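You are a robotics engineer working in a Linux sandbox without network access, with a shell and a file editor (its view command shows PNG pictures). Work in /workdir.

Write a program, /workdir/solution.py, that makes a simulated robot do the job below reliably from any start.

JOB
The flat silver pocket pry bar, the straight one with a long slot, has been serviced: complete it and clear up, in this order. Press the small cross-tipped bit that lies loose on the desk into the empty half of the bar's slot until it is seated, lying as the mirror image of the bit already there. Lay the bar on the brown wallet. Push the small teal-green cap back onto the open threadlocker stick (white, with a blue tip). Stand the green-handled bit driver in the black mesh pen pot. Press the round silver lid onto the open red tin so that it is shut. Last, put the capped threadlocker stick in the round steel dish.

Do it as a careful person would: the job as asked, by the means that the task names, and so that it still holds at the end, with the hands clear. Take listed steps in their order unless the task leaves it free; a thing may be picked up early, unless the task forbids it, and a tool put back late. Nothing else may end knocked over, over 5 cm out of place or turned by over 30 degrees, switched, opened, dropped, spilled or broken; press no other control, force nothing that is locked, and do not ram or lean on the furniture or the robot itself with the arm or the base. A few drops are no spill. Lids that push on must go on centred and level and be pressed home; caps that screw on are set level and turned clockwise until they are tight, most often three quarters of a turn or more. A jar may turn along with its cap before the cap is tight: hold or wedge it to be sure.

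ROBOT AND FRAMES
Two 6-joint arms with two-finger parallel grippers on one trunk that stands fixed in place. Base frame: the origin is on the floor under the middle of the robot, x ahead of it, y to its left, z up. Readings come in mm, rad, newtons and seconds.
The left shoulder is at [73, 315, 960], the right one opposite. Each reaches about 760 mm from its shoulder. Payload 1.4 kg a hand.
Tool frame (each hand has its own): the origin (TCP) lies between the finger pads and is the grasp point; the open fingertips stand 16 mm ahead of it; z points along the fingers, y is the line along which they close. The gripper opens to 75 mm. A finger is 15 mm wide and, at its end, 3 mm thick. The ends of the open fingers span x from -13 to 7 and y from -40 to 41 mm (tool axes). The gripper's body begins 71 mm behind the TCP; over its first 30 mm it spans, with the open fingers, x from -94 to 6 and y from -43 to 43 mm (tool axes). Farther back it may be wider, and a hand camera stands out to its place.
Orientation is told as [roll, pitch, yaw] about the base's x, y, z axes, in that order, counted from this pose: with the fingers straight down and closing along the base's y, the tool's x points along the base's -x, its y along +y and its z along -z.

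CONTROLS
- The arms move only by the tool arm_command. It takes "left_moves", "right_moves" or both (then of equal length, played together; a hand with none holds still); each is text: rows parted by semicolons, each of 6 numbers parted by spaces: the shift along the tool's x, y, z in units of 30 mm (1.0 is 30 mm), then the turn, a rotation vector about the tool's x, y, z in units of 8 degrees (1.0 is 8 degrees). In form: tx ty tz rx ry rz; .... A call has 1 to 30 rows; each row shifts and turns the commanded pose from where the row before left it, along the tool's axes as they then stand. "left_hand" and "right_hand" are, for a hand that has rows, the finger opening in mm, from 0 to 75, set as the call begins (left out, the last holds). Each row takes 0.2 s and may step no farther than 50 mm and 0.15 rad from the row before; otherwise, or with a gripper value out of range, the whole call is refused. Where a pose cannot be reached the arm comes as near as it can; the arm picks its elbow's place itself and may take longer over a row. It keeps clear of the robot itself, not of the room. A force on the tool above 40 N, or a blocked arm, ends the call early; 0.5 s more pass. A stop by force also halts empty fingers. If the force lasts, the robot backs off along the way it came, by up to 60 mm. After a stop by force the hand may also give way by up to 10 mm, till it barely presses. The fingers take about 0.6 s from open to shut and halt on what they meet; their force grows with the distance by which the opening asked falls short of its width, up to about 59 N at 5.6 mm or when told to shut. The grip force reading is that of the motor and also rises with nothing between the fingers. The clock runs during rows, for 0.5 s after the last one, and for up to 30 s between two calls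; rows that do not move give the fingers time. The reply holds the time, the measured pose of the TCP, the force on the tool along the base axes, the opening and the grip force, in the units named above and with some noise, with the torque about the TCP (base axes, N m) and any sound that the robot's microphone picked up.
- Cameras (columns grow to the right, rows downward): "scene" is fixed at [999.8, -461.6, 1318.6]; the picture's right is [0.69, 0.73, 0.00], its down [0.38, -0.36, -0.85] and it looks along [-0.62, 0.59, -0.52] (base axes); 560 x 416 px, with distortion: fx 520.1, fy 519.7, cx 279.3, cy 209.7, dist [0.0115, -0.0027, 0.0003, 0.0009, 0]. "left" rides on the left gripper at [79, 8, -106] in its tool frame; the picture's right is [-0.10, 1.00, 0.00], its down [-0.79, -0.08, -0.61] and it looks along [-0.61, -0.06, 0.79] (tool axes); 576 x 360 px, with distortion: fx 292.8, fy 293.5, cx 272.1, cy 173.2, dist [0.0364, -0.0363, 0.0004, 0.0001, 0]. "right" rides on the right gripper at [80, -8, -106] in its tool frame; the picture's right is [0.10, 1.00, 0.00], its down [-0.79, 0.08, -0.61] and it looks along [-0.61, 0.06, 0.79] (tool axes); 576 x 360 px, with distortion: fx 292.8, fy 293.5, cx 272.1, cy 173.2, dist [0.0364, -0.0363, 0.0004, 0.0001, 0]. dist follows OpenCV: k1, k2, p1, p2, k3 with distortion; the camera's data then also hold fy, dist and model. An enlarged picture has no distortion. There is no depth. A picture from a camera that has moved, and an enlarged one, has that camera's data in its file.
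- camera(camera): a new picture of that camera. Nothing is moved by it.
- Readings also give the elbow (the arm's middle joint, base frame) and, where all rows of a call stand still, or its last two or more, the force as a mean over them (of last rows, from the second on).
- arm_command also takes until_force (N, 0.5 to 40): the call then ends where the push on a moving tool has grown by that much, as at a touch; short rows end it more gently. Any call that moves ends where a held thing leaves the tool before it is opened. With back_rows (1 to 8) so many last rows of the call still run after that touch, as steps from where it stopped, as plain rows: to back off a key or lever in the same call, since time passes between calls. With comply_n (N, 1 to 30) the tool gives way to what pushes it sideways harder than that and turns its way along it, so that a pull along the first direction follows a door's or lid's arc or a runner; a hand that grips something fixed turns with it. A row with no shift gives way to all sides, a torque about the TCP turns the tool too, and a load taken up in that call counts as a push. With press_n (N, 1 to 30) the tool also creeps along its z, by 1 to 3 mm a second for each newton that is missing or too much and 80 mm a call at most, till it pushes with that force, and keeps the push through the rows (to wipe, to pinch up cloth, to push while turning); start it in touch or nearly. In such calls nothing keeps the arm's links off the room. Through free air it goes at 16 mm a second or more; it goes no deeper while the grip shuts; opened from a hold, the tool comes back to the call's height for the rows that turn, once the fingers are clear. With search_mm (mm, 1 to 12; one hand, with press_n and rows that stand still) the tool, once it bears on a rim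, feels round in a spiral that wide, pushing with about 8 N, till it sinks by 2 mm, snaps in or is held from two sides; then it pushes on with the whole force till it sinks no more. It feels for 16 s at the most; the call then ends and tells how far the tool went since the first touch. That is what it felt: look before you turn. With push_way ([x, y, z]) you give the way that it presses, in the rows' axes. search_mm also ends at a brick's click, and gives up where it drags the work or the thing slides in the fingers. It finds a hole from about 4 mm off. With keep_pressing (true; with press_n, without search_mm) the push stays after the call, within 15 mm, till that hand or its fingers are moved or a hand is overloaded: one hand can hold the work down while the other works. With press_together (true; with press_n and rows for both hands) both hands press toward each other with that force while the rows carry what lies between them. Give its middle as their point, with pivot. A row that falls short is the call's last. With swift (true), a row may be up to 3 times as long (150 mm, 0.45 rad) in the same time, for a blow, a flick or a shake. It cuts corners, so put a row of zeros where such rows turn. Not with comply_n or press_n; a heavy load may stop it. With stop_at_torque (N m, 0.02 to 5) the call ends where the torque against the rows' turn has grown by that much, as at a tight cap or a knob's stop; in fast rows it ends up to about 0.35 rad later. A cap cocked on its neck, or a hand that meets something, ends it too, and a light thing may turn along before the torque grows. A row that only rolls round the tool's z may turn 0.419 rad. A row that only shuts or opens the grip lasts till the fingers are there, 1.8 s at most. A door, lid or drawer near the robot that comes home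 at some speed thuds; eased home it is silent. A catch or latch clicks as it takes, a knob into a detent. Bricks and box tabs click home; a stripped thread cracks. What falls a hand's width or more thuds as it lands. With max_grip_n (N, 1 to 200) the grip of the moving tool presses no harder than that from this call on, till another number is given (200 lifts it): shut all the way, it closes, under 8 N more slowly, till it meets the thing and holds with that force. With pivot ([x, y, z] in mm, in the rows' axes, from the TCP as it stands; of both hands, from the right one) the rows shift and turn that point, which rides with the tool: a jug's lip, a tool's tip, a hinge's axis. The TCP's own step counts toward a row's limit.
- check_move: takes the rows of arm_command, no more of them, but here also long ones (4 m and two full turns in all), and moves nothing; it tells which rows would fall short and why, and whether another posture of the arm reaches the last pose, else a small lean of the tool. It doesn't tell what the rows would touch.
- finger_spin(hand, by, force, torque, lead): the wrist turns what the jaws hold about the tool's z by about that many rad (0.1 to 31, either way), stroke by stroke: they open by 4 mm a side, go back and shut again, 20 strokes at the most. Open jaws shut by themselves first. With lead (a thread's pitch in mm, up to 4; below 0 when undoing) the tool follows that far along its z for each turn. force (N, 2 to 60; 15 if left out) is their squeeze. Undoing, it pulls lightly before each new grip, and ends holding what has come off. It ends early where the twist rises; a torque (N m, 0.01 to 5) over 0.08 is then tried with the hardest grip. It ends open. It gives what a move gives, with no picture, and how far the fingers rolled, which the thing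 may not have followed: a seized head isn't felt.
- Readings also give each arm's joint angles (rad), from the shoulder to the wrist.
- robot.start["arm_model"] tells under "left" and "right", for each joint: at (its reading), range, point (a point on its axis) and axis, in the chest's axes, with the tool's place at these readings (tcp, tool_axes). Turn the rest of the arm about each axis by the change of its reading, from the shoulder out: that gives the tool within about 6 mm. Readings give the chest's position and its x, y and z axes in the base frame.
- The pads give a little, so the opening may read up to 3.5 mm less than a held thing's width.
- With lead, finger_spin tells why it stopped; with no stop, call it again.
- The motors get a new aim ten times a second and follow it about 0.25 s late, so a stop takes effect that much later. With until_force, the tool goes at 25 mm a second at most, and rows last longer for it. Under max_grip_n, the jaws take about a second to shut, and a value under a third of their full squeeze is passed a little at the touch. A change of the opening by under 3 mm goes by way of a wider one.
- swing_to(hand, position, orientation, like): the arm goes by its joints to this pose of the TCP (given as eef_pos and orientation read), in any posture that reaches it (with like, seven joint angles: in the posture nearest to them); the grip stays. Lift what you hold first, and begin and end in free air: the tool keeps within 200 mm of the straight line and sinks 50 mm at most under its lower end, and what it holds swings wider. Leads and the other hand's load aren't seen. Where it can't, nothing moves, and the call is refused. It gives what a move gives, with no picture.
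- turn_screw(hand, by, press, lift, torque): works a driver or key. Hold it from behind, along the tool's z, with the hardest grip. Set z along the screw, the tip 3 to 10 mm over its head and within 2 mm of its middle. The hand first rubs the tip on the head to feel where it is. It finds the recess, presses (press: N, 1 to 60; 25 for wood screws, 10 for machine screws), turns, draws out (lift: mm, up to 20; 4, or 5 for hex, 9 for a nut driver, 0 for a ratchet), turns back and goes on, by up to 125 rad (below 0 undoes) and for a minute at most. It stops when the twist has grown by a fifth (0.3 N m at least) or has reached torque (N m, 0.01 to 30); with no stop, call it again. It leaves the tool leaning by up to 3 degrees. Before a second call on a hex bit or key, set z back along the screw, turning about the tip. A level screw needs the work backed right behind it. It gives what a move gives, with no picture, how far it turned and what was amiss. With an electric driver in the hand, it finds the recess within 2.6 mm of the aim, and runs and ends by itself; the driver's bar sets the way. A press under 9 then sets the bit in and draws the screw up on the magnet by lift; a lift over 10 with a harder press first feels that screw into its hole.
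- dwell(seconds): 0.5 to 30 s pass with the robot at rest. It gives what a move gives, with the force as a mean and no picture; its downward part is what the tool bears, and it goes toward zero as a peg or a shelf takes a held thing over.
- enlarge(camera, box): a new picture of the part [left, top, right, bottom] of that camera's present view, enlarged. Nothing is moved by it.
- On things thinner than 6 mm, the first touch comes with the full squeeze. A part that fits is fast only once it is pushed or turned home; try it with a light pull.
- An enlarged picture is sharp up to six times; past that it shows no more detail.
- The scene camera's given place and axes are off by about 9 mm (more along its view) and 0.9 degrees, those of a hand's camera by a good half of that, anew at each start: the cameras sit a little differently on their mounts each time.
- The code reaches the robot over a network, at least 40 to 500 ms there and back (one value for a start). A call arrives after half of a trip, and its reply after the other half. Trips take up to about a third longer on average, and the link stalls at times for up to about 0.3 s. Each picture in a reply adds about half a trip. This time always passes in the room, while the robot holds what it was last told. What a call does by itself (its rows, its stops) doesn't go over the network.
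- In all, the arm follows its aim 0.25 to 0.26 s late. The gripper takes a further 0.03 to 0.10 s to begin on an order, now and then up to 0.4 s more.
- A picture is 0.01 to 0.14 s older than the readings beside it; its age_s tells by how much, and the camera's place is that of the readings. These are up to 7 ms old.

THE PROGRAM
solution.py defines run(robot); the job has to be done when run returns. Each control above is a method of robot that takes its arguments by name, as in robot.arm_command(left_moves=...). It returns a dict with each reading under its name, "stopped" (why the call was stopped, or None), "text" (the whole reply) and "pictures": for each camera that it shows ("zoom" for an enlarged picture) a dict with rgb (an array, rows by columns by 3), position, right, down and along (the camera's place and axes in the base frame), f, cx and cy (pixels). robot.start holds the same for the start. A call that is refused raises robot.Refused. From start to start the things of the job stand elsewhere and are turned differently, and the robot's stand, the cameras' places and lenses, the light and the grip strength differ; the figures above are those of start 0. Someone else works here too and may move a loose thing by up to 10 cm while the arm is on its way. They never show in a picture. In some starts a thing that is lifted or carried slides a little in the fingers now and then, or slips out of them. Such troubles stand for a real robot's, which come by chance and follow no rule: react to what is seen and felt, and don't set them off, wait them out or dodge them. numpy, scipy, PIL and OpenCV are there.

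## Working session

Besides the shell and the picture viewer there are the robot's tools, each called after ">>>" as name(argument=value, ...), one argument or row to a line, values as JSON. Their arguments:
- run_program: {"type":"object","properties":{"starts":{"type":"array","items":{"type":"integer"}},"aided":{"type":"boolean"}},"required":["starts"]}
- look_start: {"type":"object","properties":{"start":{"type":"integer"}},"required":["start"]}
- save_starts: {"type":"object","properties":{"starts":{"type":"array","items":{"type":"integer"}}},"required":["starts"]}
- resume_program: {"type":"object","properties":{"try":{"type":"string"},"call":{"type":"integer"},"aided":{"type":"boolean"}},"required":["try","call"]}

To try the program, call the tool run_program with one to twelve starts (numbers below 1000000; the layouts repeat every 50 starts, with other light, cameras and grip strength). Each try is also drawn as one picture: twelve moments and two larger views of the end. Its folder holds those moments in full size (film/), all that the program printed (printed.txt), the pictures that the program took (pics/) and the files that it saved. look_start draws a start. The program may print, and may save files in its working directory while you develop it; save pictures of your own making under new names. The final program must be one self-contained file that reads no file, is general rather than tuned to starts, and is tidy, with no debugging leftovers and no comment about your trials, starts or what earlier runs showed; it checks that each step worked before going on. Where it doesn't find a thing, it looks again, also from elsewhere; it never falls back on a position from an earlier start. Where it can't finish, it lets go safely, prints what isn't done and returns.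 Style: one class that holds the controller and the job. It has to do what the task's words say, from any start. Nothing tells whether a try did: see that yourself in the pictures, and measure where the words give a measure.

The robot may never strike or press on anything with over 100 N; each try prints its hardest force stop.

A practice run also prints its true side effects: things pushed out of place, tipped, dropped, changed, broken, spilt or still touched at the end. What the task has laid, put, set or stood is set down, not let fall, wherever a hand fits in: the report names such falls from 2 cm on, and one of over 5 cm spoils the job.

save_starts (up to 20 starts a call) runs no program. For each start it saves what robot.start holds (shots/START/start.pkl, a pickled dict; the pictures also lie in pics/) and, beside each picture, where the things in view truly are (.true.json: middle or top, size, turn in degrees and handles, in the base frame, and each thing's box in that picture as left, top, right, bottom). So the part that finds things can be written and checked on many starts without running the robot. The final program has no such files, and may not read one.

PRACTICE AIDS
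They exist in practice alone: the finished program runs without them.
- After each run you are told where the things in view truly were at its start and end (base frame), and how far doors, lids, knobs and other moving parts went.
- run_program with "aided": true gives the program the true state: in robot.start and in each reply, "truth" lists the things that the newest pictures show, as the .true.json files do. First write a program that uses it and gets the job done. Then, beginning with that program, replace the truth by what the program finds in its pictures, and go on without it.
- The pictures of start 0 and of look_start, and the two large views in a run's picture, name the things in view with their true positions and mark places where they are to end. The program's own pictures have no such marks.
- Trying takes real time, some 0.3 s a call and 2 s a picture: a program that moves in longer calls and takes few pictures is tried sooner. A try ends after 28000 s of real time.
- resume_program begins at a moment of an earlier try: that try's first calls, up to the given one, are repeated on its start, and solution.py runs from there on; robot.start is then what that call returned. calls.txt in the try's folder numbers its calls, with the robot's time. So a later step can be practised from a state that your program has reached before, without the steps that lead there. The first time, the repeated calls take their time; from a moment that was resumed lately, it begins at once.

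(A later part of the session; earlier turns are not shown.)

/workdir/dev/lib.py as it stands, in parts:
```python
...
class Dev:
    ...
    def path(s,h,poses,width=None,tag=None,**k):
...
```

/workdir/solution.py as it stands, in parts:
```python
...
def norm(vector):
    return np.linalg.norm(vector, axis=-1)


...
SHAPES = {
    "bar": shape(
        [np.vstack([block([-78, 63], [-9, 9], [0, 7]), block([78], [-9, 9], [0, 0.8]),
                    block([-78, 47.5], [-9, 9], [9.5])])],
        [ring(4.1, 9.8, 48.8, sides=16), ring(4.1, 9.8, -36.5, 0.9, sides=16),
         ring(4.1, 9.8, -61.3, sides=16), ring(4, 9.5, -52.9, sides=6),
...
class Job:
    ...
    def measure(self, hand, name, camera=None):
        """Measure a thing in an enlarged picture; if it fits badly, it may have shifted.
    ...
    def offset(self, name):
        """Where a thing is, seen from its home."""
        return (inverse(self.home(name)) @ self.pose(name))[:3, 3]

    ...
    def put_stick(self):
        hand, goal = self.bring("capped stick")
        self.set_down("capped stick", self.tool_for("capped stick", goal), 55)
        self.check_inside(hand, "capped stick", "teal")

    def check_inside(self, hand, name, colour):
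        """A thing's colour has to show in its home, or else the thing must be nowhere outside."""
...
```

>>> run_program(
  starts=[202,207,212,217,222,227,232,237,242,247],
)

```text
start 202: the program ran to its end; ended at 1167 s after 744 calls; force stops 0; side effects: none; picture: runs/046_start202/film.png
truly, at the start (base frame, mm): pocket pry bar middle [618.0, 250.0, 764.0], turned -92.0 degrees; wallet middle [487.0, 106.0, 769.0], turned -87.0 degrees; threadlocker stick middle [393.0, 24.0, 794.0], turned -92.0 degrees; magnetic bit handle middle [232.0, 65.0, 771.0], turned -80.0 degrees; pen pot middle [339.0, -214.0, 809.0], turned -104.0 degrees; lever-lid tin middle [352.0, 125.0, 789.0], turned 130.0 degrees; steel parts dish middle [609.0, -93.0, 781.0], turned 95.0 degrees; tin lid middle [320.0, 230.0, 764.0], turned -90.0 degrees; left cross screw middle [526.0, -314.0, 777.0], turned -84.0 degrees; right cross screw middle [529.0, -338.0, 777.0], turned -84.0 degrees; cross bit middle [477.0, 210.0, 763.0], turned -90.0 degrees; left slotted screw middle [531.0, -362.0, 777.0], turned -84.0 degrees; screw test block middle [530.0, -350.0, 770.0], turned -84.0 degrees; right slotted screw middle [534.0, -386.0, 777.0], turned -84.0 degrees; threadlocker cap middle [397.0, -100.0, 772.0], turned -90.0 degrees; pry bar cover plate middle [618.0, 262.0, 768.0], turned -92.0 degrees
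truly, at the end (base frame, mm): pocket pry bar middle [487.0, 104.0, 786.0], turned 110.0 degrees; wallet middle [490.0, 103.0, 769.0], turned -87.0 degrees; threadlocker stick middle [602.0, -102.0, 808.0], turned -84.0 degrees; magnetic bit handle middle [336.0, -217.0, 825.0], turned 162.0 degrees; pen pot middle [339.0, -214.0, 809.0], turned -104.0 degrees; lever-lid tin middle [352.0, 125.0, 789.0], turned 130.0 degrees; steel parts dish middle [609.0, -93.0, 781.0], turned 95.0 degrees; right slotted screw middle [534.0, -386.0, 777.0], turned -84.0 degrees; left slotted screw middle [531.0, -362.0, 777.0], turned -84.0 degrees; screw test block middle [530.0, -350.0, 770.0], turned -84.0 degrees; right cross screw middle [529.0, -338.0, 777.0], turned -84.0 degrees; pencil middle [580.0, -485.0, 764.0], turned -4.0 degrees; marker pen middle [586.0, -454.0, 769.0], turned 0.0 degrees; left cross screw middle [526.0, -314.0, 777.0], turned -84.0 degrees; vernier calliper middle [495.0, 702.0, 763.0], turned -90.0 degrees; calliper slide middle [507.0, 749.0, 764.0], slid to -0.0 (shut 0.0, open 100.0)
truly, parts that move: calliper slide slides from 0 (shut) to 100 (open) mm: -0 at the start, -0 to -0 on the way, -0 at the end
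the left arm was stopped: stopped in row 10 (left hand): the held thing left the tool; the commanded pose is now the measured one
the capped stick is not in the dish
the capped stick is not in the dish
the right arm did not get where it was sent
the fallen capped stick is not where it was
the fallen capped stick is not where it was
the fallen capped stick is not where it was
the fallen capped stick was not caught
the fallen capped stick is not where it was
the fallen capped stick is not where it was
the fallen capped stick is not where it was
the fallen capped stick is not where it was
the fallen capped stick is not where it was
Not done: put the stick in the dish

start 207: the program ran to its end; ended at 680 s after 376 calls; force stops 0; side effects: none; picture: runs/046_start207/film.png
truly, at the start (base frame, mm): pocket pry bar middle [616.0, 200.0, 764.0], turned -92.0 degrees; wallet middle [531.0, 51.0, 769.0], turned -176.0 degrees; threadlocker stick middle [410.0, -95.0, 794.0], turned -37.0 degrees; magnetic bit handle middle [291.0, -55.0, 771.0], turned -21.0 degrees; pen pot middle [457.0, -246.0, 809.0], turned -43.0 degrees; lever-lid tin middle [304.0, 75.0, 789.0], turned -21.0 degrees; steel parts dish middle [632.0, -136.0, 781.0], turned 123.0 degrees; tin lid middle [370.0, 180.0, 764.0], turned -90.0 degrees; threadlocker cap middle [396.0, -150.0, 772.0], turned -90.0 degrees; cross bit middle [476.0, 160.0, 763.0], turned -90.0 degrees; left cross screw middle [576.0, -364.0, 777.0], turned -84.0 degrees; right cross screw middle [579.0, -388.0, 777.0], turned -84.0 degrees; screw test block middle [580.0, -400.0, 770.0], turned -84.0 degrees; socket-end screw middle [618.0, 261.0, 767.0], turned -92.0 degrees; notch screw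 middle [618.0, 236.0, 767.0], turned -92.0 degrees; pry bar cover plate middle [616.0, 212.0, 768.0], turned -92.0 degrees
truly, at the end (base frame, mm): pocket pry bar middle [532.0, 52.0, 782.0], turned -12.0 degrees; wallet middle [531.0, 51.0, 769.0], turned -176.0 degrees; threadlocker stick middle [632.0, -135.0, 808.0], turned -71.0 degrees; magnetic bit handle middle [460.0, -236.0, 823.0], turned -88.0 degrees; pen pot middle [457.0, -245.0, 809.0], turned -43.0 degrees; lever-lid tin middle [304.0, 75.0, 789.0], turned -21.0 degrees; steel parts dish middle [632.0, -136.0, 781.0], turned 123.0 degrees; right slotted screw middle [584.0, -436.0, 777.0], turned -84.0 degrees; left slotted screw middle [581.0, -412.0, 777.0], turned -84.0 degrees; vernier calliper middle [494.0, 652.0, 763.0], turned -90.0 degrees; right cross screw middle [579.0, -388.0, 777.0], turned -84.0 degrees; screw test block middle [580.0, -400.0, 770.0], turned -84.0 degrees; left cross screw middle [576.0, -364.0, 777.0], turned -84.0 degrees; pencil middle [630.0, -535.0, 764.0], turned -4.0 degrees; marker pen middle [640.0, -500.0, 769.0], turned 2.0 degrees; tin lid middle [304.0, 75.0, 817.0], turned -152.0 degrees
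truly, parts that move: kitchen scale tare button slides from 0 (shut) to 2 (open) mm: -0 at the start, -0 to -0 on the way, -0 at the end; calliper slide slides from 0 (shut) to 100 (open) mm: -0 at the start, -0 to -0 on the way, -0 at the end
the left arm was stopped: stopped in row 8 (left hand): the held thing left the tool; the commanded pose is now the measured one
All done.

start 212: the program ran to its end; ended at 578 s after 396 calls; force stops 0; side effects: none; picture: runs/046_start212/film.png
truly, at the start (base frame, mm): pocket pry bar middle [514.0, 373.0, 764.0], turned -47.0 degrees; wallet middle [670.0, 312.0, 769.0], turned -39.0 degrees; threadlocker stick middle [520.0, -7.0, 794.0], turned 162.0 degrees; magnetic bit handle middle [458.0, -91.0, 771.0], turned 59.0 degrees; pen pot middle [738.0, -210.0, 809.0], turned -145.0 degrees; lever-lid tin middle [484.0, 93.0, 789.0], turned -35.0 degrees; steel parts dish middle [670.0, 57.0, 781.0], turned -48.0 degrees; vernier calliper middle [109.0, 606.0, 763.0], turned -45.0 degrees; calliper slide middle [84.0, 648.0, 764.0], slid to -0.0 (shut 0.0, open 100.0); pry bar cover plate middle [506.0, 381.0, 768.0], turned -47.0 degrees; polishing cloth middle [388.0, 857.0, 761.0]; threadlocker cap middle [606.0, -30.0, 772.0], turned -45.0 degrees; cross bit middle [443.0, 245.0, 763.0], turned -45.0 degrees; kitchen scale middle [93.0, 878.0, 769.0], turned -43.0 degrees; bunch of keys middle [665.0, 580.0, 763.0], turned -15.0 degrees; tin lid middle [311.0, 141.0, 764.0], turned -45.0 degrees
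truly, at the end (base frame, mm): pocket pry bar middle [669.0, 312.0, 782.0], turned -8.0 degrees; wallet middle [670.0, 312.0, 769.0], turned -39.0 degrees; threadlocker stick middle [672.0, 58.0, 808.0], turned 143.0 degrees; magnetic bit handle middle [735.0, -213.0, 825.0], turned 78.0 degrees; pen pot middle [738.0, -210.0, 809.0], turned -145.0 degrees; lever-lid tin middle [482.0, 93.0, 789.0], turned -43.0 degrees; steel parts dish middle [670.0, 57.0, 781.0], turned -48.0 degrees; vernier calliper middle [109.0, 606.0, 763.0], turned -45.0 degrees; calliper slide middle [84.0, 648.0, 764.0], slid to -0.0 (shut 0.0, open 100.0); bunch of keys middle [665.0, 580.0, 763.0], turned -15.0 degrees; pry bar cover plate middle [657.0, 314.0, 786.0], turned -8.0 degrees; flat bit middle [658.0, 314.0, 784.0], turned -8.0 degrees; polishing cloth middle [388.0, 857.0, 761.0]; cross bit middle [690.0, 309.0, 784.0], turned -8.0 degrees; coin middle [721.0, 658.0, 761.0], turned -45.0 degrees; coin middle [742.0, 622.0, 761.0], turned -45.0 degrees
truly, parts that move: calliper slide slides from 0 (shut) to 100 (open) mm: -0 at the start, -0 to -0 on the way, -0 at the end
the right arm was stopped: stopped in row 9 (right hand): the held thing left the tool; the commanded pose is now the measured one
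the lid did not snap home
All done.

start 217: the program ran to its end; ended at 479 s after 320 calls; force stops 0; side effects: none; picture: runs/046_start217/film.png
truly, at the start (base frame, mm): pocket pry bar middle [484.0, 342.0, 764.0], turned -47.0 degrees; wallet middle [642.0, 274.0, 769.0], turned -30.0 degrees; threadlocker stick middle [501.0, 6.0, 794.0], turned -21.0 degrees; magnetic bit handle middle [531.0, -148.0, 771.0], turned -17.0 degrees; pen pot middle [699.0, -177.0, 809.0], turned 109.0 degrees; lever-lid tin middle [373.0, 1.0, 789.0], turned -90.0 degrees; steel parts dish middle [676.0, 55.0, 781.0], turned -139.0 degrees; notch screw middle [460.0, 370.0, 767.0], turned -47.0 degrees; pry bar cover plate middle [475.0, 351.0, 768.0], turned -47.0 degrees; socket-end screw middle [442.0, 387.0, 767.0], turned -47.0 degrees; flat bit middle [476.0, 350.0, 766.0], turned -47.0 degrees; cross bit middle [413.0, 215.0, 763.0], turned -45.0 degrees; tip-end screw middle [517.0, 306.0, 767.0], turned -47.0 degrees; tin lid middle [276.0, 106.0, 764.0], turned -45.0 degrees; threadlocker cap middle [576.0, -61.0, 772.0], turned -45.0 degrees; bunch of keys middle [629.0, 544.0, 763.0], turned -15.0 degrees
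truly, at the end (base frame, mm): pocket pry bar middle [642.0, 275.0, 782.0], turned -15.0 degrees; wallet middle [642.0, 274.0, 769.0], turned -30.0 degrees; threadlocker stick middle [677.0, 54.0, 808.0], turned -5.0 degrees; magnetic bit handle middle [696.0, -174.0, 825.0], turned -3.0 degrees; pen pot middle [699.0, -177.0, 809.0], turned 109.0 degrees; lever-lid tin middle [374.0, 1.0, 789.0], turned -90.0 degrees; steel parts dish middle [676.0, 55.0, 781.0], turned -139.0 degrees; vernier calliper middle [78.0, 576.0, 763.0], turned -45.0 degrees; bunch of keys middle [629.0, 544.0, 763.0], turned -15.0 degrees; calliper slide middle [53.0, 618.0, 764.0], slid to -0.0 (shut 0.0, open 100.0); polishing cloth middle [353.0, 821.0, 761.0]; pry bar cover plate middle [631.0, 278.0, 786.0], turned -15.0 degrees; flat bit middle [632.0, 277.0, 784.0], turned -15.0 degrees; cross bit middle [663.0, 269.0, 783.0], turned -15.0 degrees
truly, parts that move: calliper slide slides from 0 (shut) to 100 (open) mm: -0 at the start, -0 to -0 on the way, -0 at the end
All done.

start 222: the program ran to its end; ended at 1155 s after 594 calls; force stops 0; side effects: marker tipped; pencil was pushed out of place; marker was pushed out of place; marker was dropped, not set down; picture: runs/046_start222/film.png
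truly, at the start (base frame, mm): pocket pry bar middle [577.0, 200.0, 764.0], turned -92.0 degrees; wallet middle [548.0, 35.0, 769.0], turned -150.0 degrees; threadlocker stick middle [385.0, -100.0, 794.0], turned -60.0 degrees; magnetic bit handle middle [262.0, -79.0, 771.0], turned -87.0 degrees; pen pot middle [408.0, -259.0, 809.0], turned -122.0 degrees; lever-lid tin middle [258.0, 94.0, 789.0], turned 0.0 degrees; steel parts dish middle [602.0, -157.0, 781.0], turned -112.0 degrees; tin lid middle [370.0, 180.0, 764.0], turned -90.0 degrees; threadlocker cap middle [356.0, -150.0, 772.0], turned -90.0 degrees; cross bit middle [436.0, 160.0, 763.0], turned -90.0 degrees; left cross screw middle [576.0, -364.0, 777.0], turned -84.0 degrees; socket-end screw middle [579.0, 261.0, 767.0], turned -92.0 degrees; right cross screw middle [579.0, -388.0, 777.0], turned -84.0 degrees; pry bar cover plate middle [577.0, 212.0, 768.0], turned -92.0 degrees; flat bit middle [577.0, 211.0, 766.0], turned -92.0 degrees; screw test block middle [580.0, -400.0, 770.0], turned -84.0 degrees
truly, at the end (base frame, mm): pocket pry bar middle [549.0, 37.0, 782.0], turned -165.0 degrees; wallet middle [548.0, 35.0, 769.0], turned -150.0 degrees; threadlocker stick middle [604.0, -156.0, 808.0], turned -88.0 degrees; magnetic bit handle middle [408.0, -258.0, 820.0], turned -131.0 degrees; pen pot middle [409.0, -258.0, 809.0], turned -122.0 degrees; lever-lid tin middle [258.0, 94.0, 789.0], turned 0.0 degrees; steel parts dish middle [602.0, -157.0, 781.0], turned -112.0 degrees; vernier calliper middle [454.0, 652.0, 763.0], turned -90.0 degrees; right slotted screw middle [583.0, -434.0, 777.0], turned -84.0 degrees; calliper slide middle [466.0, 699.0, 764.0], slid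 to -0.0 (shut 0.0, open 100.0); left slotted screw middle [581.0, -410.0, 777.0], turned -84.0 degrees; right cross screw middle [579.0, -386.0, 777.0], turned -84.0 degrees; screw test block middle [580.0, -398.0, 770.0], turned -84.0 degrees; left cross screw middle [576.0, -363.0, 777.0], turned -84.0 degrees; pencil middle [608.0, -537.0, 764.0], turned -62.0 degrees; marker pen middle [551.0, -174.0, 803.0], turned 45.0 degrees
truly, parts that move: calliper slide slides from 0 (shut) to 100 (open) mm: -0 at the start, -0 to -0 on the way, -0 at the end
the bit is not where it was
the bit is not where it was
the bit is not where it was
the bit is not where it was
the capped stick is not in the dish
the fallen capped stick is not where it was
the fallen capped stick is not where it was
the right arm was stopped: stopped in row 8 (right hand): the held thing left the tool; the commanded pose is now the measured one
the fallen capped stick is not where it was
the fallen capped stick is not where it was
the fallen capped stick is not where it was
the fallen capped stick is not where it was
the fallen capped stick has slipped out
the capped stick is not where it was
the capped stick is not where it was
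the capped stick is not where it was
Not done: put the stick in the dish

start 227: the program ran to its end; ended at 442 s after 279 calls; force stops 0; side effects: none; picture: runs/046_start227/film.png
truly, at the start (base frame, mm): pocket pry bar middle [535.0, 322.0, 764.0], turned -47.0 degrees; wallet middle [550.0, 129.0, 769.0], turned 135.0 degrees; threadlocker stick middle [461.0, -124.0, 794.0], turned -160.0 degrees; magnetic bit handle middle [530.0, -157.0, 771.0], turned 75.0 degrees; pen pot middle [650.0, -204.0, 809.0], turned -70.0 degrees; lever-lid tin middle [414.0, 4.0, 789.0], turned 134.0 degrees; steel parts dish middle [750.0, 1.0, 781.0], turned -68.0 degrees; notch screw middle [510.0, 350.0, 767.0], turned -47.0 degrees; pry bar cover plate middle [526.0, 331.0, 768.0], turned -47.0 degrees; cross bit middle [463.0, 194.0, 763.0], turned -45.0 degrees; flat bit middle [527.0, 330.0, 766.0], turned -47.0 degrees; tip-end screw middle [568.0, 287.0, 767.0], turned -47.0 degrees; tin lid middle [311.0, 71.0, 764.0], turned -45.0 degrees; threadlocker cap middle [626.0, -81.0, 772.0], turned -45.0 degrees; bunch of keys middle [665.0, 509.0, 763.0], turned -15.0 degrees; vernier calliper middle [128.0, 555.0, 763.0], turned -45.0 degrees
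truly, at the end (base frame, mm): pocket pry bar middle [551.0, 131.0, 782.0], turned -44.0 degrees; wallet middle [550.0, 128.0, 769.0], turned 135.0 degrees; threadlocker stick middle [715.0, 2.0, 808.0], turned -154.0 degrees; magnetic bit handle middle [651.0, -204.0, 825.0], turned 70.0 degrees; pen pot middle [650.0, -204.0, 809.0], turned -70.0 degrees; lever-lid tin middle [414.0, 4.0, 789.0], turned 134.0 degrees; steel parts dish middle [750.0, 1.0, 781.0], turned -68.0 degrees; vernier calliper middle [128.0, 555.0, 763.0], turned -45.0 degrees; calliper slide middle [103.0, 597.0, 764.0], slid to -0.0 (shut 0.0, open 100.0); polishing cloth middle [388.0, 786.0, 761.0]; bunch of keys middle [665.0, 509.0, 763.0], turned -15.0 degrees; pry bar cover plate middle [542.0, 139.0, 786.0], turned -44.0 degrees; flat bit middle [543.0, 138.0, 784.0], turned -44.0 degrees; kitchen scale middle [113.0, 827.0, 769.0], turned -43.0 degrees
truly, parts that move: calliper slide slides from 0 (shut) to 100 (open) mm: -0 at the start, -0 to -0 on the way, -0 at the end
All done.

start 232: the program ran to its end; ended at 439 s after 278 calls; force stops 0; side effects: none; picture: runs/046_start232/film.png
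truly, at the start (base frame, mm): pocket pry bar middle [506.0, 293.0, 764.0], turned -47.0 degrees; wallet middle [583.0, 175.0, 769.0], turned -136.0 degrees; threadlocker stick middle [396.0, -31.0, 794.0], turned 149.0 degrees; magnetic bit handle middle [446.0, -137.0, 771.0], turned 105.0 degrees; pen pot middle [629.0, -304.0, 809.0], turned -56.0 degrees; lever-lid tin middle [505.0, 4.0, 789.0], turned 46.0 degrees; steel parts dish middle [731.0, -51.0, 781.0], turned 114.0 degrees; socket-end screw middle [464.0, 338.0, 767.0], turned -47.0 degrees; notch screw middle [481.0, 321.0, 767.0], turned -47.0 degrees; pry bar cover plate middle [497.0, 302.0, 768.0], turned -47.0 degrees; flat bit middle [498.0, 301.0, 766.0], turned -47.0 degrees; tip-end screw middle [539.0, 258.0, 767.0], turned -47.0 degrees; cross bit middle [434.0, 165.0, 763.0], turned -45.0 degrees; tin lid middle [346.0, 106.0, 764.0], turned -45.0 degrees; threadlocker cap middle [597.0, -110.0, 772.0], turned -45.0 degrees; vernier calliper middle [99.0, 526.0, 763.0], turned -45.0 degrees
truly, at the end (base frame, mm): pocket pry bar middle [581.0, 175.0, 782.0], turned 13.0 degrees; wallet middle [583.0, 175.0, 769.0], turned -136.0 degrees; threadlocker stick middle [695.0, -50.0, 808.0], turned 120.0 degrees; magnetic bit handle middle [629.0, -306.0, 825.0], turned -170.0 degrees; pen pot middle [629.0, -304.0, 809.0], turned -55.0 degrees; lever-lid tin middle [505.0, 4.0, 789.0], turned 46.0 degrees; steel parts dish middle [731.0, -51.0, 781.0], turned 114.0 degrees; vernier calliper middle [99.0, 526.0, 763.0], turned -45.0 degrees; polishing cloth middle [424.0, 821.0, 761.0]; bunch of keys middle [700.0, 544.0, 763.0], turned -15.0 degrees; pry bar cover plate middle [569.0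, 172.0, 786.0], turned 13.0 degrees; flat bit middle [570.0, 172.0, 784.0], turned 13.0 degrees; cross bit middle [601.0, 179.0, 783.0], turned 13.0 degrees; kitchen scale middle [84.0, 798.0, 769.0], turned -43.0 degrees
All done.

start 237: the program ran to its end; ended at 1933 s after 1102 calls; force stops 0; side effects: none; picture: runs/046_start237/film.png
truly, at the start (base frame, mm): pocket pry bar middle [554.0, 412.0, 764.0], turned -47.0 degrees; wallet middle [573.0, 248.0, 769.0], turned -31.0 degrees; threadlocker stick middle [571.0, -33.0, 794.0], turned 23.0 degrees; magnetic bit handle middle [448.0, 8.0, 771.0], turned -15.0 degrees; pen pot middle [717.0, -144.0, 809.0], turned 80.0 degrees; lever-lid tin middle [515.0, 83.0, 789.0], turned -50.0 degrees; steel parts dish middle [692.0, 102.0, 781.0], turned 132.0 degrees; vernier calliper middle [147.0, 645.0, 763.0], turned -45.0 degrees; calliper slide middle [123.0, 687.0, 764.0], slid to -0.0 (shut 0.0, open 100.0); pry bar cover plate middle [545.0, 421.0, 768.0], turned -47.0 degrees; polishing cloth middle [388.0, 857.0, 761.0]; cross bit middle [482.0, 284.0, 763.0], turned -45.0 degrees; bunch of keys middle [665.0, 580.0, 763.0], turned -15.0 degrees; kitchen scale middle [132.0, 917.0, 769.0], turned -43.0 degrees; threadlocker cap middle [645.0, 8.0, 772.0], turned -45.0 degrees; tin lid middle [311.0, 141.0, 764.0], turned -45.0 degrees
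truly, at the end (base frame, mm): pocket pry bar middle [574.0, 248.0, 782.0], turned -16.0 degrees; wallet middle [573.0, 248.0, 769.0], turned -31.0 degrees; threadlocker stick middle [571.0, -33.0, 794.0], turned 22.0 degrees; magnetic bit handle middle [713.0, -144.0, 825.0], turned -37.0 degrees; pen pot middle [717.0, -144.0, 809.0], turned 81.0 degrees; lever-lid tin middle [599.0, 21.0, 789.0], turned -53.0 degrees; steel parts dish middle [692.0, 102.0, 781.0], turned 132.0 degrees; vernier calliper middle [147.0, 645.0, 763.0], turned -45.0 degrees; pry bar cover plate middle [563.0, 251.0, 786.0], turned -16.0 degrees; calliper slide middle [123.0, 687.0, 764.0], slid to -0.0 (shut 0.0, open 100.0); flat bit middle [564.0, 251.0, 784.0], turned -16.0 degrees; bunch of keys middle [665.0, 580.0, 763.0], turned -15.0 degrees; cross bit middle [596.0, 241.0, 785.0], turned -16.0 degrees; polishing cloth middle [388.0, 857.0, 761.0]; coin middle [721.0, 658.0, 761.0], turned -45.0 degrees
truly, parts that move: calliper slide slides from 0 (shut) to 100 (open) mm: -0 at the start, -0 to -0 on the way, -0 at the end
the tin is not where it was
the lid cannot be taken further as it is held
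the lid did not snap home
the lid did not snap home
the lid did not snap home
the left arm was stopped: stopped in row 4 (left hand): the held thing left the tool; the commanded pose is now the measured one
no hand can take the lid where it belongs
the lid is nowhere to be seen
the lid is nowhere to be seen
the lid is nowhere to be seen
the lid is nowhere to be seen
the lid is nowhere to be seen
Not done: shut the tin; put the stick in the dish

start 242: the program ran to its end; ended at 457 s after 330 calls; force stops 0; side effects: none; picture: runs/046_start242/film.png
truly, at the start (base frame, mm): pocket pry bar middle [480.0, 409.0, 764.0], turned -47.0 degrees; wallet middle [490.0, 196.0, 769.0], turned 95.0 degrees; threadlocker stick middle [399.0, 85.0, 794.0], turned 28.0 degrees; magnetic bit handle middle [416.0, -75.0, 771.0], turned 92.0 degrees; pen pot middle [613.0, -148.0, 809.0], turned -160.0 degrees; lever-lid tin middle [336.0, 32.0, 789.0], turned 154.0 degrees; steel parts dish middle [675.0, 112.0, 781.0], turned 146.0 degrees; vernier calliper middle [74.0, 642.0, 763.0], turned -45.0 degrees; calliper slide middle [49.0, 684.0, 764.0], slid to -0.0 (shut 0.0, open 100.0); pry bar cover plate middle [472.0, 418.0, 768.0], turned -47.0 degrees; flat bit middle [473.0, 417.0, 766.0], turned -47.0 degrees; polishing cloth middle [318.0, 857.0, 761.0]; bunch of keys middle [594.0, 580.0, 763.0], turned -15.0 degrees; cross bit middle [409.0, 281.0, 763.0], turned -45.0 degrees; threadlocker cap middle [571.0, 6.0, 772.0], turned -45.0 degrees; kitchen scale middle [59.0, 914.0, 769.0], turned -43.0 degrees
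truly, at the end (base frame, mm): pocket pry bar middle [487.0, 195.0, 782.0], turned -86.0 degrees; wallet middle [489.0, 196.0, 769.0], turned 95.0 degrees; threadlocker stick middle [678.0, 111.0, 808.0], turned 46.0 degrees; magnetic bit handle middle [619.0, -147.0, 825.0], turned 161.0 degrees; pen pot middle [613.0, -148.0, 809.0], turned -160.0 degrees; lever-lid tin middle [336.0, 32.0, 789.0], turned 154.0 degrees; steel parts dish middle [675.0, 112.0, 781.0], turned 146.0 degrees; pry bar cover plate middle [486.0, 207.0, 786.0], turned -86.0 degrees; flat bit middle [486.0, 206.0, 784.0], turned -86.0 degrees; vernier calliper middle [74.0, 642.0, 763.0], turned -45.0 degrees; cross bit middle [488.0, 173.0, 783.0], turned -86.0 degrees; calliper slide middle [49.0, 684.0, 764.0], slid to -0.0 (shut 0.0, open 100.0); polishing cloth middle [318.0, 857.0, 761.0]; wristwatch middle [707.0, 438.0, 765.0], turned -48.0 degrees
truly, parts that move: calliper slide slides from 0 (shut) to 100 (open) mm: -0 at the start, -0 to -0 on the way, -0 at the end
All done.

start 247: the program ran to its end; ended at 444 s after 311 calls; force stops 0; side effects: none; picture: runs/046_start247/film.png
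truly, at the start (base frame, mm): pocket pry bar middle [402.0, 261.0, 764.0], turned -47.0 degrees; wallet middle [467.0, 104.0, 769.0], turned -45.0 degrees; threadlocker stick middle [479.0, -35.0, 794.0], turned -143.0 degrees; magnetic bit handle middle [447.0, -130.0, 771.0], turned 45.0 degrees; pen pot middle [657.0, -152.0, 809.0], turned -83.0 degrees; lever-lid tin middle [352.0, -33.0, 789.0], turned 27.0 degrees; steel parts dish middle [600.0, 17.0, 781.0], turned -145.0 degrees; notch screw middle [378.0, 288.0, 767.0], turned -47.0 degrees; pry bar cover plate middle [394.0, 270.0, 768.0], turned -47.0 degrees; socket-end screw middle [361.0, 306.0, 767.0], turned -47.0 degrees; flat bit middle [395.0, 269.0, 766.0], turned -47.0 degrees; tip-end screw middle [436.0, 225.0, 767.0], turned -47.0 degrees; threadlocker cap middle [494.0, -142.0, 772.0], turned -45.0 degrees; cross bit middle [332.0, 134.0, 763.0], turned -45.0 degrees; tin lid middle [276.0, 106.0, 764.0], turned -45.0 degrees; bunch of keys middle [629.0, 544.0, 763.0], turned -15.0 degrees
truly, at the end (base frame, mm): pocket pry bar middle [469.0, 103.0, 782.0], turned -90.0 degrees; wallet middle [467.0, 104.0, 769.0], turned -45.0 degrees; threadlocker stick middle [604.0, 15.0, 808.0], turned -121.0 degrees; magnetic bit handle middle [656.0, -155.0, 825.0], turned 79.0 degrees; pen pot middle [657.0, -152.0, 809.0], turned -83.0 degrees; lever-lid tin middle [352.0, -33.0, 789.0], turned 27.0 degrees; steel parts dish middle [600.0, 17.0, 781.0], turned -145.0 degrees; bunch of keys middle [629.0, 544.0, 763.0], turned -15.0 degrees; socket-end screw middle [469.0, 164.0, 785.0], turned -90.0 degrees; polishing cloth middle [353.0, 821.0, 761.0]; notch screw middle [470.0, 139.0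, 785.0], turned -90.0 degrees; pry bar cover plate middle [469.0, 115.0, 786.0], turned -90.0 degrees; flat bit middle [469.0, 114.0, 784.0], turned -90.0 degrees
All done.
```

```bash
cd /workdir; for d in runs/046_*; do echo $d $(wc -l < $d/calls.txt); cat $d/printed.txt; done
```

```text
runs/046_start202 744
the left arm was stopped: stopped in row 10 (left hand): the held thing left the tool; the commanded pose is now the measured one
the capped stick is not in the dish
the capped stick is not in the dish
the right arm did not get where it was sent
the fallen capped stick is not where it was
the fallen capped stick is not where it was
the fallen capped stick is not where it was
the fallen capped stick was not caught
the fallen capped stick is not where it was
the fallen capped stick is not where it was
the fallen capped stick is not where it was
the fallen capped stick is not where it was
the fallen capped stick is not where it was
Not done: put the stick in the dish
runs/046_start207 376
the left arm was stopped: stopped in row 8 (left hand): the held thing left the tool; the commanded pose is now the measured one
All done.
runs/046_start212 396
the right arm was stopped: stopped in row 9 (right hand): the held thing left the tool; the commanded pose is now the measured one
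the lid did not snap home
All done.
runs/046_start217 320
All done.
runs/046_start222 594
the bit is not where it was
the bit is not where it was
the bit is not where it was
the bit is not where it was
the capped stick is not in the dish
the fallen capped stick is not where it was
the fallen capped stick is not where it was
the right arm was stopped: stopped in row 8 (right hand): the held thing left the tool; the commanded pose is now the measured one
the fallen capped stick is not where it was
the fallen capped stick is not where it was
the fallen capped stick is not where it was
the fallen capped stick is not where it was
the fallen capped stick has slipped out
the capped stick is not where it was
the capped stick is not where it was
the capped stick is not where it was
Not done: put the stick in the dish
runs/046_start227 279
All done.
runs/046_start232 278
All done.
runs/046_start237 1102
the tin is not where it was
the lid cannot be taken further as it is held
the lid did not snap home
the lid did not snap home
the lid did not snap home
the left arm was stopped: stopped in row 4 (left hand): the held thing left the tool; the commanded pose is now the measured one
no hand can take the lid where it belongs
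the lid is nowhere to be seen
the lid is nowhere to be seen
the lid is nowhere to be seen
the lid is nowhere to be seen
the lid is nowhere to be seen
Not done: shut the tin; put the stick in the dish
runs/046_start242 330
All done.
runs/046_start247 311
All done.
```

```bash
cd /workdir; python - <<'E'
import cv2,numpy as np,glob,json,os
ims=[]
for s in (202,222):
    d=f'runs/046_start{s}/pics/'
    F=sorted(glob.glob(d+'*.png'),key=lambda f:int(os.path.basename(f).split('_')[0]))
    k=[i for i,f in enumerate(F) if f.endswith('_scene.png')]
    print(s,[os.path.basename(F[i]) for i in k])
    i=k[2] if len(k)>2 else k[-1]
    for f in F[i-1:i+5]:
        im=cv2.resize(cv2.imread(f),(500,340)); cv2.putText(im,f'{s} '+os.path.basename(f),(3,16),0,.5,(0,255,255),1); ims.append(im)
cv2.imwrite('view/m.png',np.vstack([np.hstack(ims[i:i+3]) for i in range(0,12,3)]))
E
for s in 202 222; do grep -n "camera" runs/046_start$s/calls.txt | awk '{printf "%s ", $1}' | cut -c1-400; echo; done; grep -n "LATER_MARKS =" -A8 solution.py | cut -c1-160
```

```text
202 ['000_scene.png']
222 ['000_scene.png', '361_scene.png', '442_scene.png']
14:14 16:16 18:18 20:20 32:32 34:34 36:36 38:38 156:156 158:158 311:311 313:313 325:325 327:327 329:329 331:331 335:335 337:337 339:339 341:341 442:442 444:444 488:488 490:490 504:504 506:506 508:508 510:510 514:514 516:516 518:518 520:520 577:577 579:579 588:588 590:590 609:609 611:611 643:643 645:645 660:660 662:662 692:692 694:694 727:727 729:729 

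14:14 16:16 18:18 20:20 32:32 34:34 36:36 38:38 85:85 87:87 106:106 108:108 124:124 126:126 139:139 141:141 151:151 153:153 155:155 157:157 161:161 163:163 165:165 167:167 321:321 399:399 401:401 403:403 425:425 427:427 442:442 444:444 464:464 466:466 480:480 482:482 494:494 496:496 508:508 510:510 534:534 536:536 552:552 554:554 569:569 571:571 582:582 584:584 

330:LATER_MARKS = {
331-    "capped stick": [("teal", ring(10, 70)), ("teal", ring(9, 70)), ("light", ring(9, 30))],
332-    "fallen stick": [(cue, block(xs, [-half, half], [12])) for cue, xs, half in (
333-        ("blue", [-34, -27], 7), ("light", [-26, 34], 10), ("edge", [-34, 34], 10))],
334-    "fallen capped stick": [(cue, block(xs, [-10, 10], [12])) for cue, xs in (
335-        ("teal", [-40, -16]), ("light", [-16, 40]), ("edge", [-40, 40]))],
336-}
337-TURNS = {"wallet": (180, 15), "driver": (360, 10), "bar": (180, 5), "bit": (180, 15),
338-         "fallen stick": (360, 10), "fallen capped stick": (360, 10)}Traceback (most recent call last):
  File "<stdin>", line 11, in <module>
    return _nx.concatenate(arrs, 1, dtype=dtype, casting=casting)
           ~~~~~~~~~~~~~~~^^^^^^^^^^^^^^^^^^^^^^^^^^^^^^^^^^^^^^^
ValueError: need at least one array to concatenate
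```

View /workdir/view/m.png

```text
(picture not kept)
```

```bash
cd /workdir; python - <<'E'
s=open('solution.py').read()
a='''        self.check_inside(hand, "capped stick", "teal")
'''
b='''        if not self.measure(hand, "capped stick") or norm(self.offset("capped stick")[:2]) > SHAPES["dish"].radius:
            self.check_inside(hand, "capped stick", "teal")
'''
assert s.count(a)==1
s=s.replace(a,b); g={}; exec(compile(s,'solution.py','exec'),g)
assert g['SHAPES']['dish'].radius>40 and g['HOMES']['capped stick']=='dish'
open('solution.py','w').write(s); print(g['SHAPES']['dish'].radius)
E
diff dev/final_v2.py solution.py
```

```text
74
1819c1819,1820
<         self.check_inside(hand, "capped stick", "teal")
---
>         if not self.measure(hand, "capped stick") or norm(self.offset("capped stick")[:2]) > SHAPES["dish"].radius:
>             self.check_inside(hand, "capped stick", "teal")
```

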